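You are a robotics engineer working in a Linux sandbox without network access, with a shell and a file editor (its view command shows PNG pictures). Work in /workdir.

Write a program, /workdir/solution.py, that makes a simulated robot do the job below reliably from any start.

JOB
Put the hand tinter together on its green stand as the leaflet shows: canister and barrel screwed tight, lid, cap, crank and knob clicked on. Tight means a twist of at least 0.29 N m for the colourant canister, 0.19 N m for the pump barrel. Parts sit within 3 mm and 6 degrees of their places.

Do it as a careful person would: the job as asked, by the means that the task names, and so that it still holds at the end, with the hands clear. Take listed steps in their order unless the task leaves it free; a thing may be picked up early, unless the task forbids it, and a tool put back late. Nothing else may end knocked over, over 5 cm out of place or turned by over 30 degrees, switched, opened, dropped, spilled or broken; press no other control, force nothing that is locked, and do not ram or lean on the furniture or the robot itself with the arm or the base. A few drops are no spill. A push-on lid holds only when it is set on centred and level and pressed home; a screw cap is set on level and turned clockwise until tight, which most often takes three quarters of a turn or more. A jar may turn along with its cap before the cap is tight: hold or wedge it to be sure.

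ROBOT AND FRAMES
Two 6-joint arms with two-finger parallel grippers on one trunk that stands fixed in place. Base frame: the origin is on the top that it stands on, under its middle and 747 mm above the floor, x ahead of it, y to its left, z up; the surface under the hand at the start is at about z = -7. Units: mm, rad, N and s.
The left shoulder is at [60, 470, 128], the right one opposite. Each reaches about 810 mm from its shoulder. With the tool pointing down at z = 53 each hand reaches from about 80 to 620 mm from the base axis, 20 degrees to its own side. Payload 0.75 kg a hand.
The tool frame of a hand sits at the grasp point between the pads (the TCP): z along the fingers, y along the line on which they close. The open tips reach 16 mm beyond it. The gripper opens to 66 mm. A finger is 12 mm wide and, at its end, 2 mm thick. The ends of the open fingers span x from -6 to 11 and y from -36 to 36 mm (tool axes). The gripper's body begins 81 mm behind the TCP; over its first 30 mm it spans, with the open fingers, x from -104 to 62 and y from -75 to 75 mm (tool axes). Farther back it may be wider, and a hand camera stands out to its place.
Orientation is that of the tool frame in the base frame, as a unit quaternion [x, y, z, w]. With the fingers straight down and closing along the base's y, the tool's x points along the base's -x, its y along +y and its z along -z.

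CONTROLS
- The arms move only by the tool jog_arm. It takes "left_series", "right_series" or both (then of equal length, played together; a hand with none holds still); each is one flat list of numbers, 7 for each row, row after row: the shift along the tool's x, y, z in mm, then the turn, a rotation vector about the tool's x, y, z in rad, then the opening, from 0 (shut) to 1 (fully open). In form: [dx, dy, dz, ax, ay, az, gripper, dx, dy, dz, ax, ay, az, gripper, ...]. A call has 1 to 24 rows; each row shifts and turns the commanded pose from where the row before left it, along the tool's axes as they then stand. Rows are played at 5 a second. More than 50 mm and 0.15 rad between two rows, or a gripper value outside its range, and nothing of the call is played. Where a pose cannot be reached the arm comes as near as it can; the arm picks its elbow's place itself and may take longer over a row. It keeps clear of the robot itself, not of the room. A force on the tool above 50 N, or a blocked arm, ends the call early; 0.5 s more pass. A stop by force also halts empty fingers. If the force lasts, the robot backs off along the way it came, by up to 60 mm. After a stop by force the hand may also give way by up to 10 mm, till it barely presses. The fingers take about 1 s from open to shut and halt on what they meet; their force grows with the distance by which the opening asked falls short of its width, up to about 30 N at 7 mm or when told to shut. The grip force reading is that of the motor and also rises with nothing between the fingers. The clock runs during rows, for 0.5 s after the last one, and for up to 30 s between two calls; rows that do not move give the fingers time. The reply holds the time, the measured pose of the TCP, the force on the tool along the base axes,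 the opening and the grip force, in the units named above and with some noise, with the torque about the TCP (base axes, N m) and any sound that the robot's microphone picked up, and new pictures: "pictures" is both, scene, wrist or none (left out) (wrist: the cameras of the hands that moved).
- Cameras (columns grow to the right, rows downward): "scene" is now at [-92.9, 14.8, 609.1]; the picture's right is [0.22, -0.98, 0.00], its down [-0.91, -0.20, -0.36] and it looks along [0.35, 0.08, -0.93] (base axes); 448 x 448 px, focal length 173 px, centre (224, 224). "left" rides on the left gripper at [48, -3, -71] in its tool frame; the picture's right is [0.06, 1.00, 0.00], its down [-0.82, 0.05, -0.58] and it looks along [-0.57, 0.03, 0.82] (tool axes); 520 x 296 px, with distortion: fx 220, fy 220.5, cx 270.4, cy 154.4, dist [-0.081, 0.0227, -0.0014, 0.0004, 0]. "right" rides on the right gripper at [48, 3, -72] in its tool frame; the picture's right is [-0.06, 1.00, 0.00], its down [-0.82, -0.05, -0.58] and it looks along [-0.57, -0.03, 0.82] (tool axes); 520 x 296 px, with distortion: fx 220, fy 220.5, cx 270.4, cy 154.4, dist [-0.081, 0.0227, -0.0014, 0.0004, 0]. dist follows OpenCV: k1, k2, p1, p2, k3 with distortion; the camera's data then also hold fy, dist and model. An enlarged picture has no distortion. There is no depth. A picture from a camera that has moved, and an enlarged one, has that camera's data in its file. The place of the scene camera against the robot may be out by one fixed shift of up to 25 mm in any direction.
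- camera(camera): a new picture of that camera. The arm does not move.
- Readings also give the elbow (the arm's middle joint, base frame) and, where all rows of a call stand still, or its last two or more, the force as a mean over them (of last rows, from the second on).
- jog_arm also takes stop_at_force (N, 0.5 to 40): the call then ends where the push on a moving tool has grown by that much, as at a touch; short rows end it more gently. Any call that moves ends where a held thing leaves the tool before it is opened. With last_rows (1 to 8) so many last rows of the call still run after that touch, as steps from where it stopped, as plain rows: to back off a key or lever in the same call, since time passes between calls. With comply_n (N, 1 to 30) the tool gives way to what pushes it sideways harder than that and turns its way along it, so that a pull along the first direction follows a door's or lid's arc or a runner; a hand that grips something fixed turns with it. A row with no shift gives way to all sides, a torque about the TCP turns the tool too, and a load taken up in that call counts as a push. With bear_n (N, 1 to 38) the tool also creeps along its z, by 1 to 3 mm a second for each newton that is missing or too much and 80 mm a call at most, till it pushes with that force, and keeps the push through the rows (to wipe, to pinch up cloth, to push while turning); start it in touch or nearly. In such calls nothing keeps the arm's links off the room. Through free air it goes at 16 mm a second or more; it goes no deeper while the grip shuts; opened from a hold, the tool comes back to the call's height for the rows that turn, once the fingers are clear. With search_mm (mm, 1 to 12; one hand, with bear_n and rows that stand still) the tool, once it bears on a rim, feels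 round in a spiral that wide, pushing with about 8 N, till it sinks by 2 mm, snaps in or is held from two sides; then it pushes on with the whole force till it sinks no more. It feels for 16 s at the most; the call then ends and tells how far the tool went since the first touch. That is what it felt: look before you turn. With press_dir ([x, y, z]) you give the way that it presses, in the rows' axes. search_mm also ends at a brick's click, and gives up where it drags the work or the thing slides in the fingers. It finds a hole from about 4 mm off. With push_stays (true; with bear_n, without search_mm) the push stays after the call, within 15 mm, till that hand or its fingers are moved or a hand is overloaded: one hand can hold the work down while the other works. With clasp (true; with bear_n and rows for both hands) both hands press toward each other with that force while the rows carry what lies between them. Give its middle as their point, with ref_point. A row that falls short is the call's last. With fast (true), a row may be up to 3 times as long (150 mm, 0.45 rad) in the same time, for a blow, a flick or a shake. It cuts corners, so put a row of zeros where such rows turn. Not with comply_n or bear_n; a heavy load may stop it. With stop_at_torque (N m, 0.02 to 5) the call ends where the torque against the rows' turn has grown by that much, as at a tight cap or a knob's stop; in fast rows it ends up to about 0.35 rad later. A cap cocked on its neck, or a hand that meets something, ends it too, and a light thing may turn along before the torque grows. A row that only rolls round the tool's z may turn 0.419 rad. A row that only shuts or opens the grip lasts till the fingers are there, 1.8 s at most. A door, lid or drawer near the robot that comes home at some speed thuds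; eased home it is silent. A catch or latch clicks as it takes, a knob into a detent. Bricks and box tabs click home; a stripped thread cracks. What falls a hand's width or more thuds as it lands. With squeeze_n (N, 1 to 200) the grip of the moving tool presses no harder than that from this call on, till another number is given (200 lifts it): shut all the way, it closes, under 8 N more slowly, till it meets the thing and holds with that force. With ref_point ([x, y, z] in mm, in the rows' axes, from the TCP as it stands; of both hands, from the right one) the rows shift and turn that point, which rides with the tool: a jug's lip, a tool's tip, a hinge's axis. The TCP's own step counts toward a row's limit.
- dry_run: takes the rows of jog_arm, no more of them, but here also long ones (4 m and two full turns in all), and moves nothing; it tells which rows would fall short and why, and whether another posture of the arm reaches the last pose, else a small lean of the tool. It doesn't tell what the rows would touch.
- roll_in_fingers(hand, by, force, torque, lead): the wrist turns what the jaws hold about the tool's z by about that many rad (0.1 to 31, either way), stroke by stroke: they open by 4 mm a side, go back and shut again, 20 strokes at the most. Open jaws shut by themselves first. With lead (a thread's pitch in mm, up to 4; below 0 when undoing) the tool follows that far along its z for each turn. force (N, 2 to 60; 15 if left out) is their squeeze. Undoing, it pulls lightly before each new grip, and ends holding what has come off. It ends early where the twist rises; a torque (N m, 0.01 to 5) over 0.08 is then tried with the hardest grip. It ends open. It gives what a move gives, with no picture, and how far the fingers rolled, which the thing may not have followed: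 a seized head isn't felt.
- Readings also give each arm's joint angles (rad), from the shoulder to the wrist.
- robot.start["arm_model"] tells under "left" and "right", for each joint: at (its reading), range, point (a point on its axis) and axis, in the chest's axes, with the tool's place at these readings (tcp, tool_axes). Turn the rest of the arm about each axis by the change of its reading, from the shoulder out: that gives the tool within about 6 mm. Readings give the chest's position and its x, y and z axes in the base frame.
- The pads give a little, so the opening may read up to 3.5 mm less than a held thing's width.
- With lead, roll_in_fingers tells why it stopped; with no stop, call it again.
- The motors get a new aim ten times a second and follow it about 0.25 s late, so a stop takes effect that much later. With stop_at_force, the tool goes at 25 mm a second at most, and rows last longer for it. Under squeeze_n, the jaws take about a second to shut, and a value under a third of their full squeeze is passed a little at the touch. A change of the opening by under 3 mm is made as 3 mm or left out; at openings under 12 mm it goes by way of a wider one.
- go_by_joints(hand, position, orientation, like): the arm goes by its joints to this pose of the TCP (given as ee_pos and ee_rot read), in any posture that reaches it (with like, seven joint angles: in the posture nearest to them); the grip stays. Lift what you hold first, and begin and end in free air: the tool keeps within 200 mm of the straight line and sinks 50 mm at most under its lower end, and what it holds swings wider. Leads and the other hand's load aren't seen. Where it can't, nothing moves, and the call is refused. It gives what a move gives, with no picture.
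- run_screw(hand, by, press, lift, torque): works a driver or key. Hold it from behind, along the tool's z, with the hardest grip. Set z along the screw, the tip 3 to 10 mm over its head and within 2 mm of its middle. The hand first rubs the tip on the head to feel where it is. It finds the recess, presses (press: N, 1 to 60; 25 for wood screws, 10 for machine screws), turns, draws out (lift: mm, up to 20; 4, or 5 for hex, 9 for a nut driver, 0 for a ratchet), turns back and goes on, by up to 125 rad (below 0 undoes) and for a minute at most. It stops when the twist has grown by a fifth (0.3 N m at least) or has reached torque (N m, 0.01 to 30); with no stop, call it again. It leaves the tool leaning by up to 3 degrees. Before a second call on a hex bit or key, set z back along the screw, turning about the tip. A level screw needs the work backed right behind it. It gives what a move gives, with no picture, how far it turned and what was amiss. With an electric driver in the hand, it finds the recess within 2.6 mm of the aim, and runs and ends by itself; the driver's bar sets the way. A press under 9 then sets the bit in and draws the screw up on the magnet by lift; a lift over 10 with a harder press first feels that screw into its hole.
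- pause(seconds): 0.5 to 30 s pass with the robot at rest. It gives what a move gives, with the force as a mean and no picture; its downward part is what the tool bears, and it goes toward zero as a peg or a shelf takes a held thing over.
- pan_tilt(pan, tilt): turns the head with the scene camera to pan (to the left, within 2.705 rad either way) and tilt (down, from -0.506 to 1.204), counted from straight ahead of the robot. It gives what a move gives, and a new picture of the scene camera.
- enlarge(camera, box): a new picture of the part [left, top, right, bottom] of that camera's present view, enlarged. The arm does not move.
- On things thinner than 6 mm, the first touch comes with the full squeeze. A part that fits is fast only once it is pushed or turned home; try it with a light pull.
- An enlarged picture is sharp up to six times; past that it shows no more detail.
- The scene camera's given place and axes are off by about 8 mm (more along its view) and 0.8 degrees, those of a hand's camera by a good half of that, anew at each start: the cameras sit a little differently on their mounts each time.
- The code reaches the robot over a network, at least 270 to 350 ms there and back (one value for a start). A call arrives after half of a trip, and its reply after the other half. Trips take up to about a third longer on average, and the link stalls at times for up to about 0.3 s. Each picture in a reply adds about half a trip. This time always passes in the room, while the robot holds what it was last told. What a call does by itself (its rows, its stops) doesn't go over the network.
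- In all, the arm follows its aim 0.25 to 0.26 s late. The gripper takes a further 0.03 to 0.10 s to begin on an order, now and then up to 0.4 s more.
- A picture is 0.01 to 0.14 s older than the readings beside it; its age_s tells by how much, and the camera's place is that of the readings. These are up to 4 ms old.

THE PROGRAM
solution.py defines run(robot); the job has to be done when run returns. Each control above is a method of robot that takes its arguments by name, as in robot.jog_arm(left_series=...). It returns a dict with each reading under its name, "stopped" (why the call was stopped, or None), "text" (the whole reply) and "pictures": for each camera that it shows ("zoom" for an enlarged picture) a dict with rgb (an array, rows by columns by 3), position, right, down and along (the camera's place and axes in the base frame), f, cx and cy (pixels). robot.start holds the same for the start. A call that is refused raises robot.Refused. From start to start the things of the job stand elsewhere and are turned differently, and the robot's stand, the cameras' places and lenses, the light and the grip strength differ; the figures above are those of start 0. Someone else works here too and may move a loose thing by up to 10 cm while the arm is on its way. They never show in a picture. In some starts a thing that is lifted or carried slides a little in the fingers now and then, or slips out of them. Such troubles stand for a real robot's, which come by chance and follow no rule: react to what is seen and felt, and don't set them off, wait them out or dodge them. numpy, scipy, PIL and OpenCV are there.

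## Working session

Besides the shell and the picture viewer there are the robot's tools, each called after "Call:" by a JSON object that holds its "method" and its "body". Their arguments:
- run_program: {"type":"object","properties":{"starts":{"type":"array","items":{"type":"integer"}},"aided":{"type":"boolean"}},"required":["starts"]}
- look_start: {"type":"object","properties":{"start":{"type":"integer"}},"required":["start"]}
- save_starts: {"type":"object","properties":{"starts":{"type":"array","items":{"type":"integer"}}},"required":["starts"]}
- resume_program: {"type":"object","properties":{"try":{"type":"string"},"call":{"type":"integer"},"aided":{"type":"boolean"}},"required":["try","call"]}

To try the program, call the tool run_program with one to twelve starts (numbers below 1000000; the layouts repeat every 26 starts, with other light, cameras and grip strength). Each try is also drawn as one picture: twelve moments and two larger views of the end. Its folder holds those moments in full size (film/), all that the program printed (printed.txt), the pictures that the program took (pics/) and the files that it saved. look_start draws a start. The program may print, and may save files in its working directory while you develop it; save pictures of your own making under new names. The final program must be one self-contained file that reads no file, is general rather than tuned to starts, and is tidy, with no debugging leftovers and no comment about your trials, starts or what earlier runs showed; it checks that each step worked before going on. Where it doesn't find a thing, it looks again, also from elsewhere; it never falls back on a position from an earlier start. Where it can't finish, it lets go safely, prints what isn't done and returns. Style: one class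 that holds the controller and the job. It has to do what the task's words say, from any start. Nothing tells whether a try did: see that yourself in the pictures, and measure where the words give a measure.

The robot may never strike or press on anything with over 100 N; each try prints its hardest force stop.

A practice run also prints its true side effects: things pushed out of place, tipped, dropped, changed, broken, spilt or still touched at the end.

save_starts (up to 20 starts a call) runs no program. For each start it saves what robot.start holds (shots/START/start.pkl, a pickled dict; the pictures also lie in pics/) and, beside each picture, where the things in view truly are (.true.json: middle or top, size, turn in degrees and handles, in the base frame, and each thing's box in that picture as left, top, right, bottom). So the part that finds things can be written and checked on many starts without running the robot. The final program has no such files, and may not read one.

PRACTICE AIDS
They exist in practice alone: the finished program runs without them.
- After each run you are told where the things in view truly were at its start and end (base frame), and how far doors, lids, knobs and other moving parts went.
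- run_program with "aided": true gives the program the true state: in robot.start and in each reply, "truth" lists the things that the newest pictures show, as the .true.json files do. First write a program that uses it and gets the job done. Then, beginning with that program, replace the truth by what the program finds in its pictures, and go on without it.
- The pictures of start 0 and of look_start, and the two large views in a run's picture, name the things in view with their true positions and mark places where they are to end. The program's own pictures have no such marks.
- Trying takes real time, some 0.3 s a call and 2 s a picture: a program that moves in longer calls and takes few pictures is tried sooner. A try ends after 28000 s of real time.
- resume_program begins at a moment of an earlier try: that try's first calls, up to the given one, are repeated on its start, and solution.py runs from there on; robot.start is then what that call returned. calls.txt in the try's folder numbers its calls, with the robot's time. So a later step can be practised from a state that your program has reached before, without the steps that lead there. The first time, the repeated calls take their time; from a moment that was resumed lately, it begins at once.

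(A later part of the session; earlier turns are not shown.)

View /tmp/a.png

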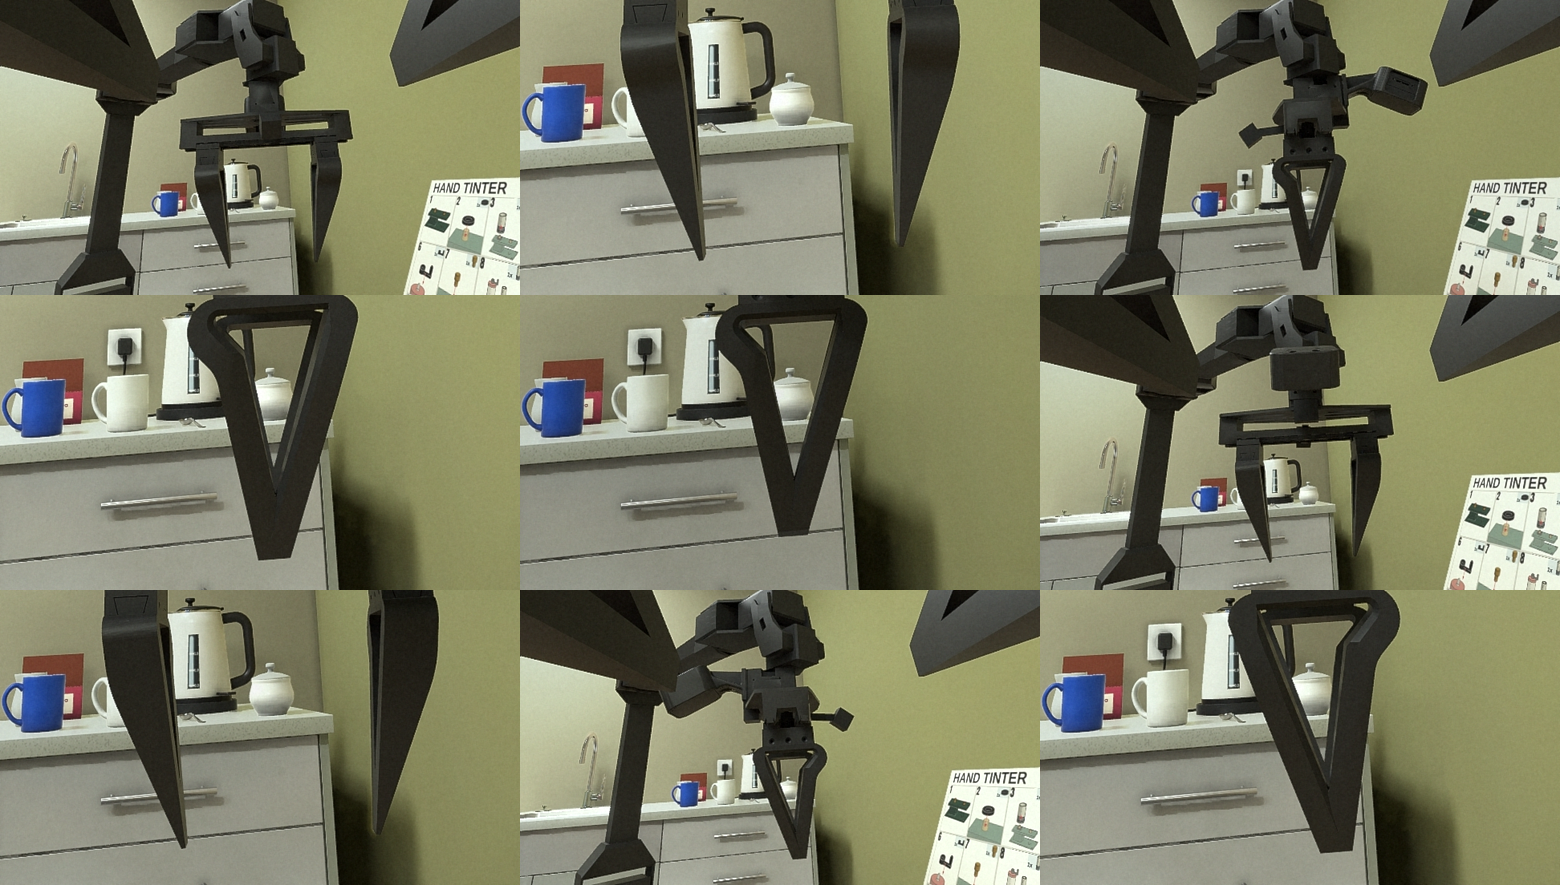

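View /tmp/b.png

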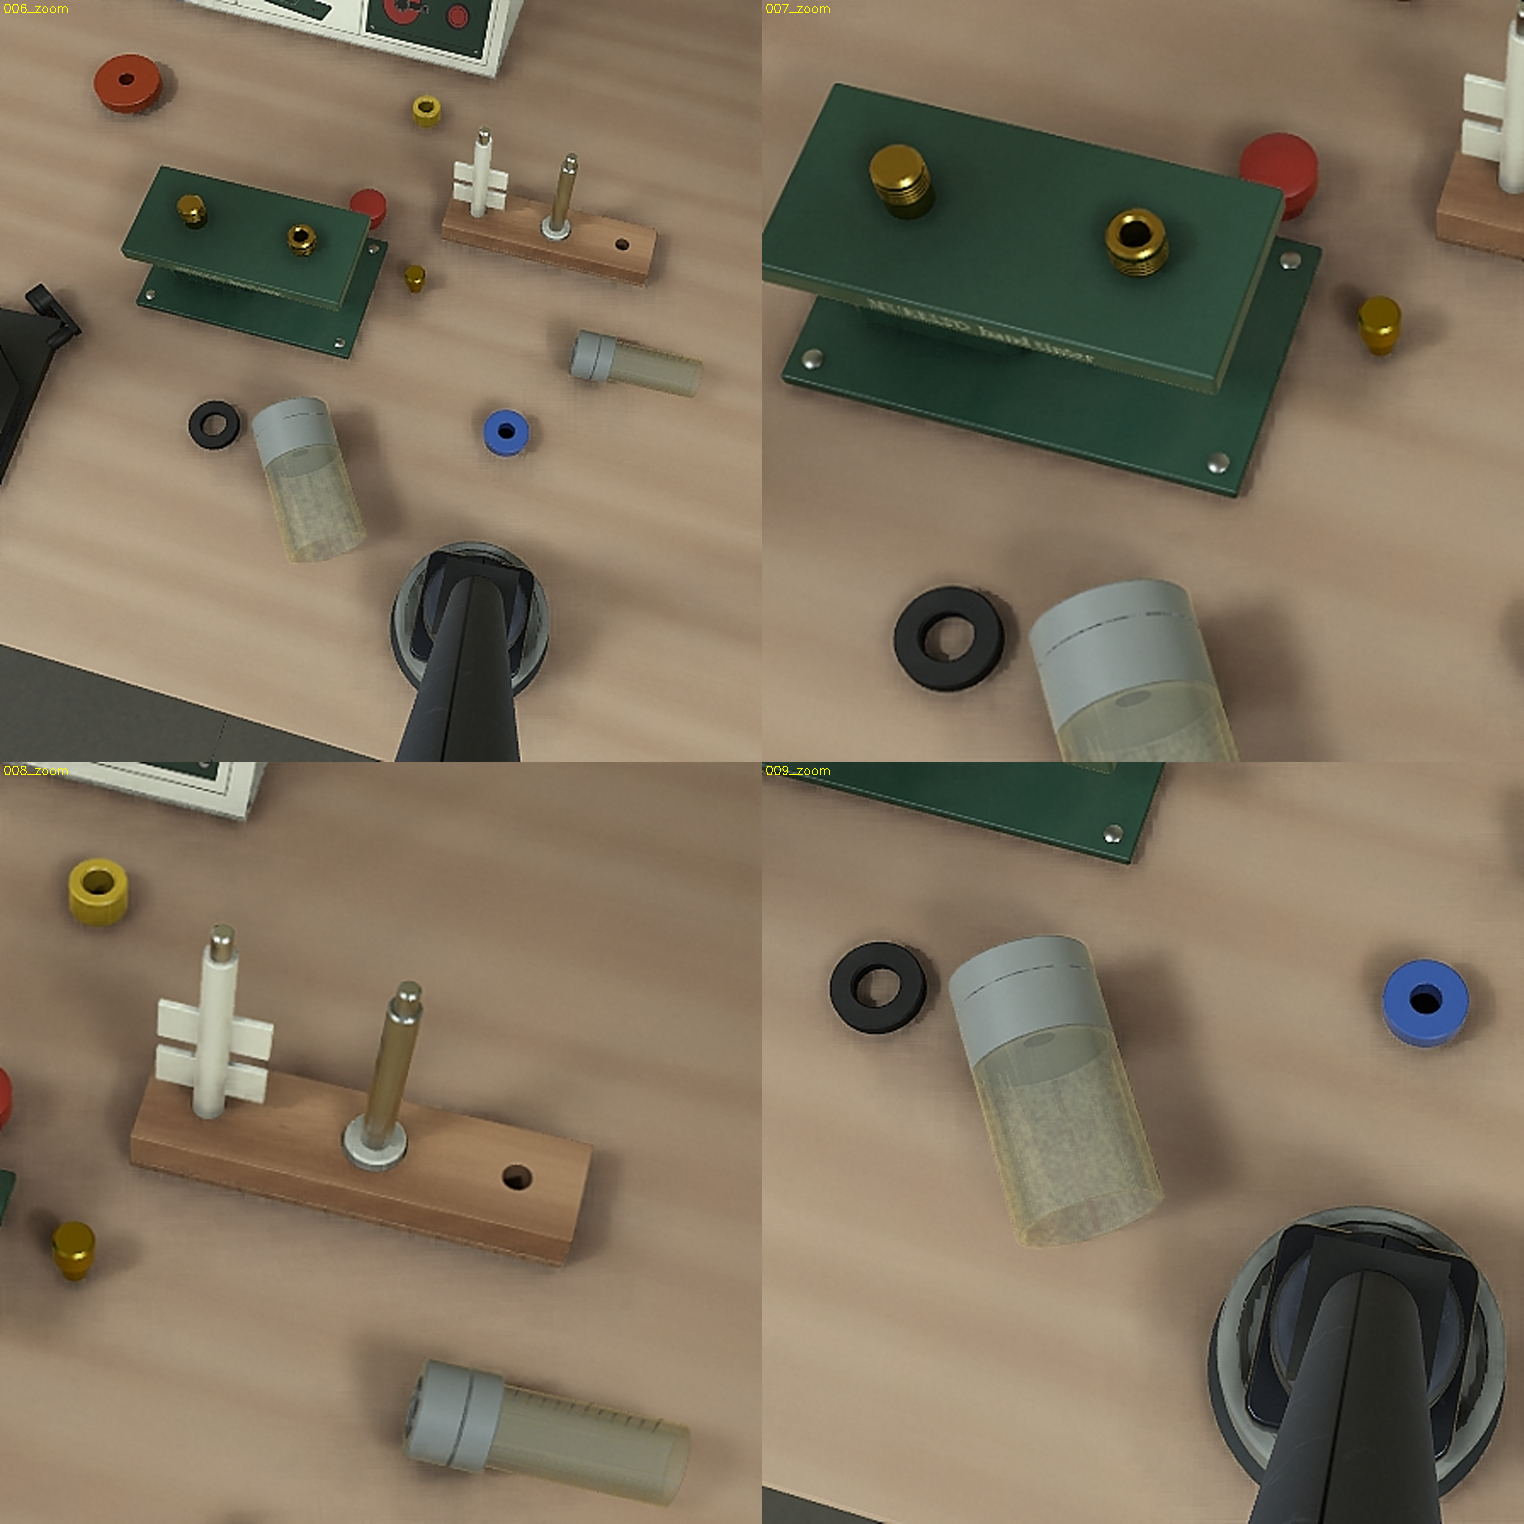

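```bash
cd /workdir; ls; cat dev.py; cat proto.py
```

```text
__pycache__
ba0.py
ba1.py
ba2.py
dev.py
err0.py
err1.py
fit0.py
mont.py
pics
proto.py
runs
shots
solution.py
src
start0
import numpy as np, pickle, time
from scipy.spatial.transform import Rotation as Rot
class Rec:
    def __init__(s,robot):
        s.r=robot; s.log=[('start',{},robot.start)]; s.last=robot.start; s.Refused=robot.Refused; s.start=robot.start
    def __getattr__(s,n):
        def f(**k):
            t=time.time()
            try: r=getattr(s.r,n)(**k)
            except s.Refused as e:
                print('REFUSED',n,e); s.log.append((n,k,{'refused':str(e)})); raise
            s.log.append((n,k,r))
            if 'left_ee_pos' in r: s.last=r
            return r
        return f
    def save(s,name='log.pkl'): pickle.dump(s.log,open(name,'wb'))
def toolR(yaw,pitch=0,roll=0):
    # down, turned by yaw about z, leaning forward by pitch
    return (Rot.from_euler('z',yaw,degrees=True)*Rot.from_euler('y',180-pitch,degrees=True)*Rot.from_euler('z',roll,degrees=True)).as_matrix()
def quat(R): return Rot.from_matrix(R).as_quat().tolist()
SH={'left':np.array([60.,470,128]),'right':np.array([60.,-470,128])}
SG={'left':np.array([-1,1,1,-1,1,-1.]),'right':np.ones(6)}
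LO=np.array([-3.054,-1.815,0.035,-3.054,-1.8326,-3.054]);HI=np.array([3.054,1.2217,3.1067,3.054,2.199,3.054])
R0=np.array([[0,0,1],[0,1,0],[-1,0,0.]])
def rx(a): c,s=np.cos(a),np.sin(a); return np.array([[1,0,0],[0,c,-s],[0,s,c]])
def ry(a): c,s=np.cos(a),np.sin(a); return np.array([[c,0,s],[0,1,0],[-s,0,c]])
def rz(a): c,s=np.cos(a),np.sin(a); return np.array([[c,-s,0],[s,c,0],[0,0,1]])
def getq(r,h): return np.delete(np.array(r[h+'_joint angles']),2)*SG[h]
def like(q,h): return np.insert(np.array(q)*SG[h],2,0).tolist()
def fk(q,h):
    A=rz(q[0]); e=SH[h]+A@ry(q[1])@[59.55,0,300]; B=A@ry(q[1]+q[2]-np.pi/2); w=e+B[:,0]*300
    R=B@rx(q[3])@ry(q[4])@rx(q[5])@R0
    return w+R[:,2]*199.75,R
def ik(p,R,h,flip=False):
    w=np.array(p)-R[:,2]*199.75-SH[h]; q1=np.arctan2(w[1],w[0]); r=np.hypot(w[0],w[1]); L=np.hypot(59.55,300); d=np.hypot(r,w[2])
    c=(L*L+d*d-300**2)/(2*L*d)
    if abs(c)>1: return None
    a=np.arctan2(r,w[2])-np.arccos(c); q2=a-np.arctan2(59.55,300)
    f=np.array([r-L*np.sin(a),w[2]-L*np.cos(a)]); q3=np.arctan2(f[0],f[1])-q2
    M=(rz(q1)@ry(q2+q3-np.pi/2)).T@R@R0.T
    s=-1 if flip else 1
    q5=s*np.arccos(np.clip(M[0,0],-1,1)); q4=np.arctan2(s*M[1,0],-s*M[2,0]); q6=np.arctan2(s*M[0,1],s*M[0,2])
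    q=np.array([q1,q2,q3,q4,q5,q6])
    return q if np.all(q>LO+.02) and np.all(q<HI-.02) else None
def pose(r,h): return np.array(r[h+'_ee_pos']),Rot.from_quat(r[h+'_ee_rot']).as_matrix()
from dev import *
from fit0 import frame,twist,untwist,inv,app
np.set_printoptions(precision=1,suppress=True,linewidth=200)
CAM={'left':twist(np.r_[47.55,-2.15,-71.95,np.radians([-28.08,-26.47,83.62])]),'right':twist(np.r_[46.7,2.2,-71.4,np.radians([-26.85,-28.52,90.19])])}
def FK(q,h): p,R=fk(q,h); return frame(R,p)
def lag(q,s):
    r=306*np.sin(q[1]+.196)+300*np.sin(q[1]+q[2]);c=np.sin(q[1]+q[2]);t=np.sin(q[1]+q[2]+q[4])
    return (np.array([0,.039*r+4*t,10*c+4*t,0,1+4*t,0])-s*np.array([4.5,.027*r,9*c,3,2.5,4.5]))/1000
class P:
    def __init__(s,robot):
        s.r=Rec(robot);s.off={'left':np.radians([-.49,0,-.11,1.73,1.46,-1.72]),'right':np.zeros(6)}
        s.W={'left':twist(np.r_[3.5,-.36,.1,np.radians([.54,.21,0])]),'right':np.eye(4)}
        s.cmd={h:s.q(h)-lag(s.q(h),0) for h in SH};s.dirn={h:np.zeros(6) for h in SH};s.cor={h:np.zeros((3,6)) for h in SH};s.g={h:1. for h in SH}
    def q(s,h):
        q=getq(s.r.last,h);p,R=pose(s.r.last,h)
        J=s.jac(q,h);T=FK(q,h);e=np.r_[p-T[:3,3],Rot.from_matrix(R@T[:3,:3].T).as_rotvec()];w=np.r_[[10]*3,[1700]*3]
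        return q+np.linalg.lstsq(np.r_[J*w[:,None],np.eye(6)*2000],np.r_[e*w,np.zeros(6)],rcond=None)[0]
    def jac(s,q,h):
        T=FK(q,h);return np.array([np.r_[U[:3,3]-T[:3,3],Rot.from_matrix(U[:3,:3]@T[:3,:3].T).as_rotvec()]/1e-5 for U in[FK(q+e*1e-5,h) for e in np.eye(6)]]).T
    def tool(s,h): return s.W[h]@FK(s.q(h)+s.off[h],h)
    def ik(s,h,T):
        T=inv(s.W[h])@T;q=ik(T[:3,3],T[:3,:3],h)
        if q is None: raise RuntimeError('no ik %s'%T[:3,3])
        return q-s.off[h]
    def aim(s,h,q,d): return q-lag(q,d)-s.cor[h][d.astype(int),np.arange(6)]
    def learn(s,h,m):
        q=s.q(h);d=s.dirn[h];i=np.flatnonzero(m);s.cor[h][d.astype(int)[i],i]=(q-s.cmd[h]-lag(q,d))[i]
    def go(s,h,T):
        q=s.ik(h,T);d=np.sign(q-s.q(h));m=abs(q-s.q(h))>.01;c=s.aim(h,q,d);U=FK(c,h)
        s.r.go_by_joints(hand=h,position=U[:3,3].tolist(),orientation=quat(U[:3,:3]),like=like(c,h));s.cmd[h]=c;s.dirn[h]=d;s.cor[h]*=.5
    def send(s,h,cs,**k):
        rows=[];A=FK(s.cmd[h],h)
        for c in cs:
            B=FK(c,h);e=untwist(inv(A)@B);n=int(max(np.linalg.norm(e[:3])/48,np.linalg.norm(e[3:])/.14))+1;D=inv(A)@B
            prev=np.eye(4)
            for i in range(1,n+1):
                nx=twist(e*i/n);rows.append([*untwist(inv(prev)@nx),s.g[h]]);prev=nx
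            A=B
        s.cmd[h]=cs[-1]
        for i in range(0,len(rows),24):
            x=s.r.jog_arm(**{h+'_series':[float(a) for r in rows[i:i+24] for a in r]},**k)
            if x['stopped']: print('STOPPED',x['stopped']);s.cmd[h]=s.q(h)-lag(s.q(h),s.dirn[h]);break
        return x
    def line(s,h,T,step=15,learn=True,**k):
        A=s.tool(h);e=np.r_[T[:3,3]-A[:3,3],Rot.from_matrix(A[:3,:3].T@T[:3,:3]).as_rotvec()];n=int(max(np.linalg.norm(e[:3])/step,np.linalg.norm(e[3:])/.12))+1
        q0=s.q(h);last=q0.copy();c=s.cmd[h].copy();d=s.dirn[h].copy();cs=[];moved=np.zeros(6,bool)
        for i in range(1,n+1):
            q=s.ik(h,frame(A[:3,:3]@Rot.from_rotvec(e[3:]*i/n).as_matrix(),A[:3,3]+e[:3]*i/n));m=abs(q-last)>np.array([.5,.6,.6,1.2,1.2,4])/1000
            d=np.where(m,np.sign(q-last),d);last=np.where(m,q,last);c=np.where(m,s.aim(h,q,d),c);cs.append(c);moved|=m
        s.dirn[h]=d;x=s.send(h,cs,**k)
        if learn and not x['stopped']:
            s.learn(h,moved);stuck=moved&(abs(s.q(h)-q0)<.0003);i=np.flatnonzero(stuck);s.cor[h][d.astype(int)[i],i]-=d[i]*.001
        return x
    def err(s,h,T): U=s.tool(h);return np.r_[U[:3,3]-T[:3,3],np.degrees(Rot.from_matrix(U[:3,:3]@T[:3,:3].T).as_rotvec())]
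    def settle(s,h,T,tol=.5,v=False):
        for i in range(8):
            s.line(h,T);e=s.err(h,T)
            if v: print('   ',e)
            if np.linalg.norm(e[:3]*[1,1,.5])<tol and np.linalg.norm(e[3:])<.5: break
        return i+1,e
    def grip(s,h,w,**k):
        s.g[h]=w/66;return s.r.jog_arm(**{h+'_series':[0,0,0,0,0,0,w/66]},**k)
    def show(s,h,tag=''):
        x=s.r.last;print(tag,'t%.0f'%x['time'],s.tool(h)[:3,3],'F',x[h+'_wrist_force'],'T',x[h+'_wrist_torque'],'w',x[h+'_width'],x[h+'_gripper_force'],[l for l in x['text'].split('\n') if not l.startswith(('left_','right_','time','chest','head','left joints','right joints'))],flush=True)
def D(p,yaw=0,pitch=0,roll=0): return frame(toolR(yaw,pitch,roll),p)
def up(T,d): return frame(p=(0,0,d))@T
STAND=frame(rz(np.radians(-93.66)),(244.8,219.65,-7))
def aimcam(h,target,dist,yaw,pitch,roll=0,dirn=(-.2,0,.98)):
    R=toolR(yaw,pitch,roll);return frame(R,np.array(target)-R@(CAM[h][:3,3]+dist*np.array(dirn)))
def zoom(s,h,Pt,half):
    x=app(inv(s.tool(h)@CAM[h]),Pt);u,v=270.4+220*x[0]/x[2],154.4+220*x[1]/x[2];w=220*half/x[2]
    return s.r.enlarge(camera=h,box=[int(max(0,u-w*1.76)),int(max(0,v-w)),int(min(520,u+w*1.76)),int(min(296,v+w))])
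def hand_points(w):
    P=[]
    for s in(0,5,11,18,26,35,45,55,65,76,88):
        a=min(5.5+.3*s,28);t=min(2+.33*s,22)
        for x in np.linspace(-a,a,2+int(a/5)):
            for y in(0,t):
                P+=[(x+2,g*(w/2+y),16-s,0) for g in(-1,1)]
    P+=[(x,y,-95,15) for x in(-14,14) for y in np.linspace(-61,61,9)]+[(48,0,-72,14),(32,0,-78,8)]+[(x,y,-128,24) for x in(-82,-55) for y in(-8,8)]+[(0,0,z,36) for z in(-125,-155,-185,-215)]
    return np.array(P)
def sd_box(P,T,half):
    d=abs(app(inv(T),P))-half;return np.linalg.norm(np.maximum(d,0),axis=-1)+np.minimum(d.max(-1),0)
def sd_cyl(P,T,r,hh):
    Q=app(inv(T),P);d=np.stack([np.hypot(Q[...,0],Q[...,1])-r,abs(Q[...,2])-hh],-1);return np.linalg.norm(np.maximum(d,0),axis=-1)+np.minimum(d.max(-1),0)
def tpose(t): return frame(rz(np.radians(t['yaw']))@ry(np.radians(t['tilt'])),t['centre'])
def clear(T,w,truth,skip):
    H=hand_points(w);P=app(T,H[:,:3]);d=[sd_box(P,STAND@frame(p=(0,-5,35)),(85,40,35)),sd_box(P,STAND@frame(p=(0,0,3)),(90,55,3)),sd_cyl(P,STAND@frame(p=(-40,-5,80)),9,11),sd_cyl(P,STAND@frame(p=(45,-5,76)),9,6),sd_cyl(P,frame(p=(0,0,300)),50,400),sd_cyl(P,frame(p=(60,470,60)),75,90)]
    for n,t in truth.items():
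        if n!=skip and 'size' in t:
            if n=='stirring paddle': d+=[sd_cyl(P,tpose(t),6,57),sd_box(P,tpose(t),(21,2,25))]
            elif n=='pump plunger': d+=[sd_cyl(P,tpose(t),6,53)]
            else: d.append(sd_box(P,tpose(t),np.array(t['size'])/2))
    return (np.min(d,0)-H[:,3]).min()
def truth(s):
    for n,k,r in s.r.log:
        for t in r.get('truth',[]): s.truth[t['name']]=t
    return s.truth
def safe(s,h,T,z=260):
    A=s.tool(h)
    if A[2,3]<z-30:
        for zz in(z,z-40,z-80,z-120):
            try: s.ik(h,up(A,zz-A[2,3]));s.line(h,up(A,zz-A[2,3]),step=45,learn=False);break
            except RuntimeError: pass
    for zz in(z,z-40,z-80,z-120):
        try: s.go(h,up(T,max(zz-T[2,3],20)));break
        except RuntimeError: pass
    else: raise RuntimeError('unreachable')
    if s.tool(h)[2,3]-T[2,3]>25: s.line(h,T,step=30)
    else: s.line(h,T)
def descend(s,h,T,hs=(14,7,0),**k):
    for z in hs: x=s.line(h,up(T,z),step=5,**k)
    return x
```

```bash
cd /workdir; cat solution.py; cat fit0.py; cat mont.py
```

```text
import sys; sys.path.insert(0,'/workdir')
from proto import *
def run(robot):
    s=P(robot);s.truth={};h='left';t0=time.time();tr=dict(truth(s));TIP=18.5
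    try:
        c=np.array([230,130,250.])
        s.go('right',aimcam('right',c+[0,0,-40],260,75,80,0))
        for name,ztip,dia,half in(('canister seal',1.5,38,30),('canister lid',9.5,58,38),('barrel cap',8.5,34,25),('dose collar',4,24,25),('plunger knob',15,30,25),('pump valve',14,16,22),('stirring paddle',95,12,70),('pump plunger',88,12,70)):
            t=tr[name];w=min(66,dia+16);best=None
            for yaw in range(-180,180,10):
                T=D([*t['centre'][:2],-7+ztip+TIP],yaw)@frame(p=(-2,0,0))
                try: q=s.ik(h,T)
                except RuntimeError: continue
                sc=min(clear(T,w,tr,name),15)-abs(q[5])
                if best is None or sc>best[0]: best=(sc,T,yaw)
            sc,T,yaw=best;print(name,sc,yaw)
            s.grip(h,w);safe(s,h,up(T,25));descend(s,h,T);print(s.err(h,T));s.r.enlarge(camera=h,box=[140,40,400,188])
            s.grip(h,0,squeeze_n=8 if 'seal' in name else 200);s.show(h,'grip');s.r.enlarge(camera=h,box=[140,40,400,188])
            s.line(h,up(T,30),step=8)
            safe(s,h,D(c,-15));s.r.pause(seconds=.5);zoom(s,'right',c+[0,0,-12 if half<50 else -55],half)
            tt=truth(s)[name];print('in hand',app(inv(s.tool(h)),tt['centre']),tt,s.r.last['left_width'])
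            s.go(h,D(c+[0,0 if half<50 else 60,-20],-105,50,90));s.r.pause(seconds=.5);zoom(s,'right',app(s.tool(h),(0,0,12 if half<50 else 90)),half if half<50 else 30)
            safe(s,h,up(T,40));descend(s,h,T,(30,20,12,5,0));s.grip(h,w);s.show(h,'put');s.line(h,up(T,50));print('real',time.time()-t0)
    finally: s.r.save()
import numpy as np, cv2, pickle
from scipy.spatial.transform import Rotation as Rot
from scipy.ndimage import map_coordinates, gaussian_filter1d
from types import SimpleNamespace as NS
def frame(R=np.eye(3),p=(0,0,0)):
    T=np.eye(4);T[:3,:3]=R;T[:3,3]=p;return T
def twist(v): return frame(Rot.from_rotvec(v[3:]).as_matrix(),v[:3])
def untwist(T): return np.r_[T[:3,3],Rot.from_matrix(T[:3,:3]).as_rotvec()]
inv=np.linalg.inv
def app(T,X): return np.asarray(X)@T[:3,:3].T+T[:3,3]
def view(pic):
    rgb=pic['rgb']; f,cx,cy=pic['f'],pic['cx'],pic['cy']
    if 'dist' in pic:
        K=np.array([[f,0,cx],[0,pic['fy'],cy],[0,0,1]]);K2=K.copy();K2[1,1]=f
        K[:2,2]-=.5;K2[:2,2]-=.5
        rgb=cv2.undistort(rgb,K,np.array(pic['dist']),None,K2)
    U,_,V=np.linalg.svd(np.array([pic['right'],pic['down'],pic['along']]).T)
    return NS(rgb=rgb,img=np.sqrt(rgb.astype(np.float32)+4)*16,f=f,c=np.array([cx,cy])-.5,T=frame(U@V,pic['position']),mask=None)
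def proj(v,X): return X[...,:2]/np.maximum(X[...,2:],1e-3)*v.f+v.c
def lathe(prof,at=(0,0)): return NS(kind='lathe',prof=np.array(prof,float),at=np.array([*at,0.]))
def block(lo,hi): return NS(kind='block',lo=np.array(lo,float),hi=np.array(hi,float))
def inside(shape,P,m=.25):
    out=np.zeros(P.shape[:-1],bool)
    for s in shape:
        if s.kind=='block': out|=np.all((P>s.lo+m)&(P<s.hi-m),-1)
        else:
            r=np.hypot(P[...,0]-s.at[0],P[...,1]-s.at[1]);z=P[...,2]
            near=(r<s.prof[:,0].max()-m)&(z>s.prof[:,1].min()+m)&(z<s.prof[:,1].max()-m)
            r,z=r[near],z[near];ok=np.ones(len(r),bool)
            for dr,dz in((m,m),(m,-m),(-m,m),(-m,-m)):
                odd=np.zeros(len(r),bool)
                for (r0,z0),(r1,z1) in zip(s.prof[:-1],s.prof[1:]):
                    if z0!=z1: odd^=((z0>z+dz)!=(z1>z+dz))&(r+dr<r0+(z+dz-z0)*(r1-r0)/(z1-z0))
                ok&=odd
            out[near]|=ok
    return out
def edges(shape,eye,counts=None,step=2.):
    X=[];D=[];N=[];A=[];B=[];it=iter(counts) if counts else None
    def cnt(L,lo=2):
        n=next(it) if it else max(lo,int(L/step)); N.append(n); return (np.arange(n)+.5)/n
    def add(x,d,a,b):
        X.append(x)
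        for L,k in((D,d),(A,a),(B,b)): L.append(np.broadcast_to(k,x.shape))
    I=np.eye(3)
    for s in shape:
        if s.kind=='block':
            for a in range(3):
                b,c=(a+1)%3,(a+2)%3
                for su,u in ((-1,s.lo),(1,s.hi)):
                    for sw,w in ((-1,s.lo),(1,s.hi)):
                        t=cnt(s.hi[a]-s.lo[a]);P=np.zeros((len(t),3));P[:,a]=s.lo[a]+1+t*(s.hi[a]-s.lo[a]-2);P[:,b]=u[b];P[:,c]=w[c]
                        add(P,I[a],su*I[b],sw*I[c])
        else:
            e=eye-s.at;rho=np.hypot(*e[:2]);phi=np.arctan2(e[1],e[0]);seg=np.diff(s.prof,axis=0);seg/=np.linalg.norm(seg,axis=1,keepdims=True)
            for i,(r,z) in enumerate(s.prof[:-1]):
                if r>0:
                    a=2*np.pi*cnt(2*np.pi*r,16);o=np.c_[np.cos(a),np.sin(a),0*a]
                    add(o*r+I[2]*z+s.at,np.cross(I[2],o),*[o*k[1]-I[2]*k[0] for k in(seg[i-1],seg[i])])
            for (r0,z0),(r1,z1) in zip(s.prof[:-1],s.prof[1:]):
                if z1-z0>0.01:
                    k=(r0+(e[2]-z0)*(r1-r0)/(z1-z0))/max(rho,1e-6)
                    for sg in(-1,1):
                        t=cnt(np.hypot(r1-r0,z1-z0),1)[:,None];a=phi+sg*np.arccos(np.clip(k,-1,1));o=np.array([np.cos(a),np.sin(a),0])
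                        P=o*(r0+t*(r1-r0))+I[2]*(z0+t*(z1-z0))+s.at
                        add(P,o*(r1-r0)+I[2]*(z1-z0),(o+(eye-P))*(abs(k)<1),(o-(eye-P))*(abs(k)<1))
    return np.vstack(X),np.vstack(D),N,np.vstack(A),np.vstack(B)
STEPS=np.r_[np.arange(.8,12,.8),np.arange(12,150,2.5)]
def hidden(X,eye,shape):
    d=eye-X;d/=np.linalg.norm(d,axis=1,keepdims=True)
    return inside(shape,X[:,None]+d[:,None]*STEPS[:,None]).any(1)
def search(v,u,n,reach):
    t=np.arange(-reach-3,reach+3.01,.5 if reach<10 else 1.);h=t[1]-t[0];tan=np.c_[-n[:,1],n[:,0]]
    prof=0
    for o in(-1.5,0,1.5):
        P=(u[:,None]+n[:,None]*t[:,None]+o*tan[:,None]).astype(np.float32)
        prof=prof+cv2.remap(v.img,P[...,0],P[...,1],cv2.INTER_LINEAR,borderMode=cv2.BORDER_REPLICATE)/3
    g=np.linalg.norm(gaussian_filter1d(prof,1./h,axis=1,order=1),axis=2)/h
    pk=(g[:,1:-1]>g[:,:-2])&(g[:,1:-1]>=g[:,2:])&(np.abs(t[1:-1])<=reach)
    sc=np.where(pk,np.sqrt(g[:,1:-1])*np.exp(-.5*(t[1:-1]/reach)**2),0);k=sc.argmax(1)+1;i=np.arange(len(u))
    a,b,c=g[i,k-1],g[i,k],g[i,k+1]
    return t[k]+h*.5*(a-c)/np.minimum(a-2*b+c,-1e-6),np.where(sc.max(1)>0,b,0)
def visible(v,Tc,things,i,step=None):
    shape,T=things[i];M=inv(Tc)@T;eye=inv(M)[:3,3]
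    step=step or max(.7,5*np.linalg.norm(M[:3,3])/v.f)
    X,D,N,A,B=edges(shape,eye,step=step);ok=(((eye-X)*A).sum(1)>0)!=(((eye-X)*B).sum(1)>0)
    C=app(M,X);u=proj(v,C);H,W=v.img.shape[:2]
    ok&=(C[:,2]>10)&(u[:,0]>3)&(u[:,0]<W-4)&(u[:,1]>3)&(u[:,1]<H-4)
    if v.mask is not None: ok[ok]=v.mask[u[ok,1].astype(int),u[ok,0].astype(int)]==0
    for s2,T2 in things:
        if ok.any():
            M2=inv(T2)@T;ok[ok]=~hidden(app(M2,X[ok]),app(M2,eye),s2)
    d=proj(v,app(M,X+D/np.linalg.norm(D,axis=1,keepdims=True)*.01))-u;d/=np.linalg.norm(d,axis=1,keepdims=True)+1e-12
    return X,ok,N,u,np.c_[d[:,1],-d[:,0]]
def draw(v,Tc,things,k=2):
    im=cv2.resize(v.rgb[...,::-1],None,fx=k,fy=k,interpolation=cv2.INTER_CUBIC)
    for i in range(len(things)):
        X,ok,N,u,n=visible(v,Tc,things,i)
        for p in u[ok]: cv2.circle(im,(int((p[0]+.5)*k*16-8),int((p[1]+.5)*k*16-8)),14,(255,255,0),-1,cv2.LINE_AA,4)
    return im
import sys,cv2,numpy as np
def mont(files,out,cols=2,scale=1.0):
    ims=[cv2.imread(f) if isinstance(f,str) else f for f in files]
    ims=[cv2.resize(i,None,fx=scale,fy=scale,interpolation=cv2.INTER_CUBIC) for i in ims]
    h=max(i.shape[0] for i in ims);w=max(i.shape[1] for i in ims)
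    rows=(len(ims)+cols-1)//cols
    M=np.zeros((rows*h,cols*w,3),np.uint8)
    for k,i in enumerate(ims):
        y,x=(k//cols)*h,(k%cols)*w
        M[y:y+i.shape[0],x:x+i.shape[1]]=i
        if isinstance(files[k],str): cv2.putText(M,files[k].split('/')[-1][:-4],(x+3,y+12),0,0.4,(0,255,255),1)
    cv2.imwrite(out,M)
if __name__=='__main__':
    mont(sys.argv[4:],sys.argv[1],int(sys.argv[2]),float(sys.argv[3]))
```

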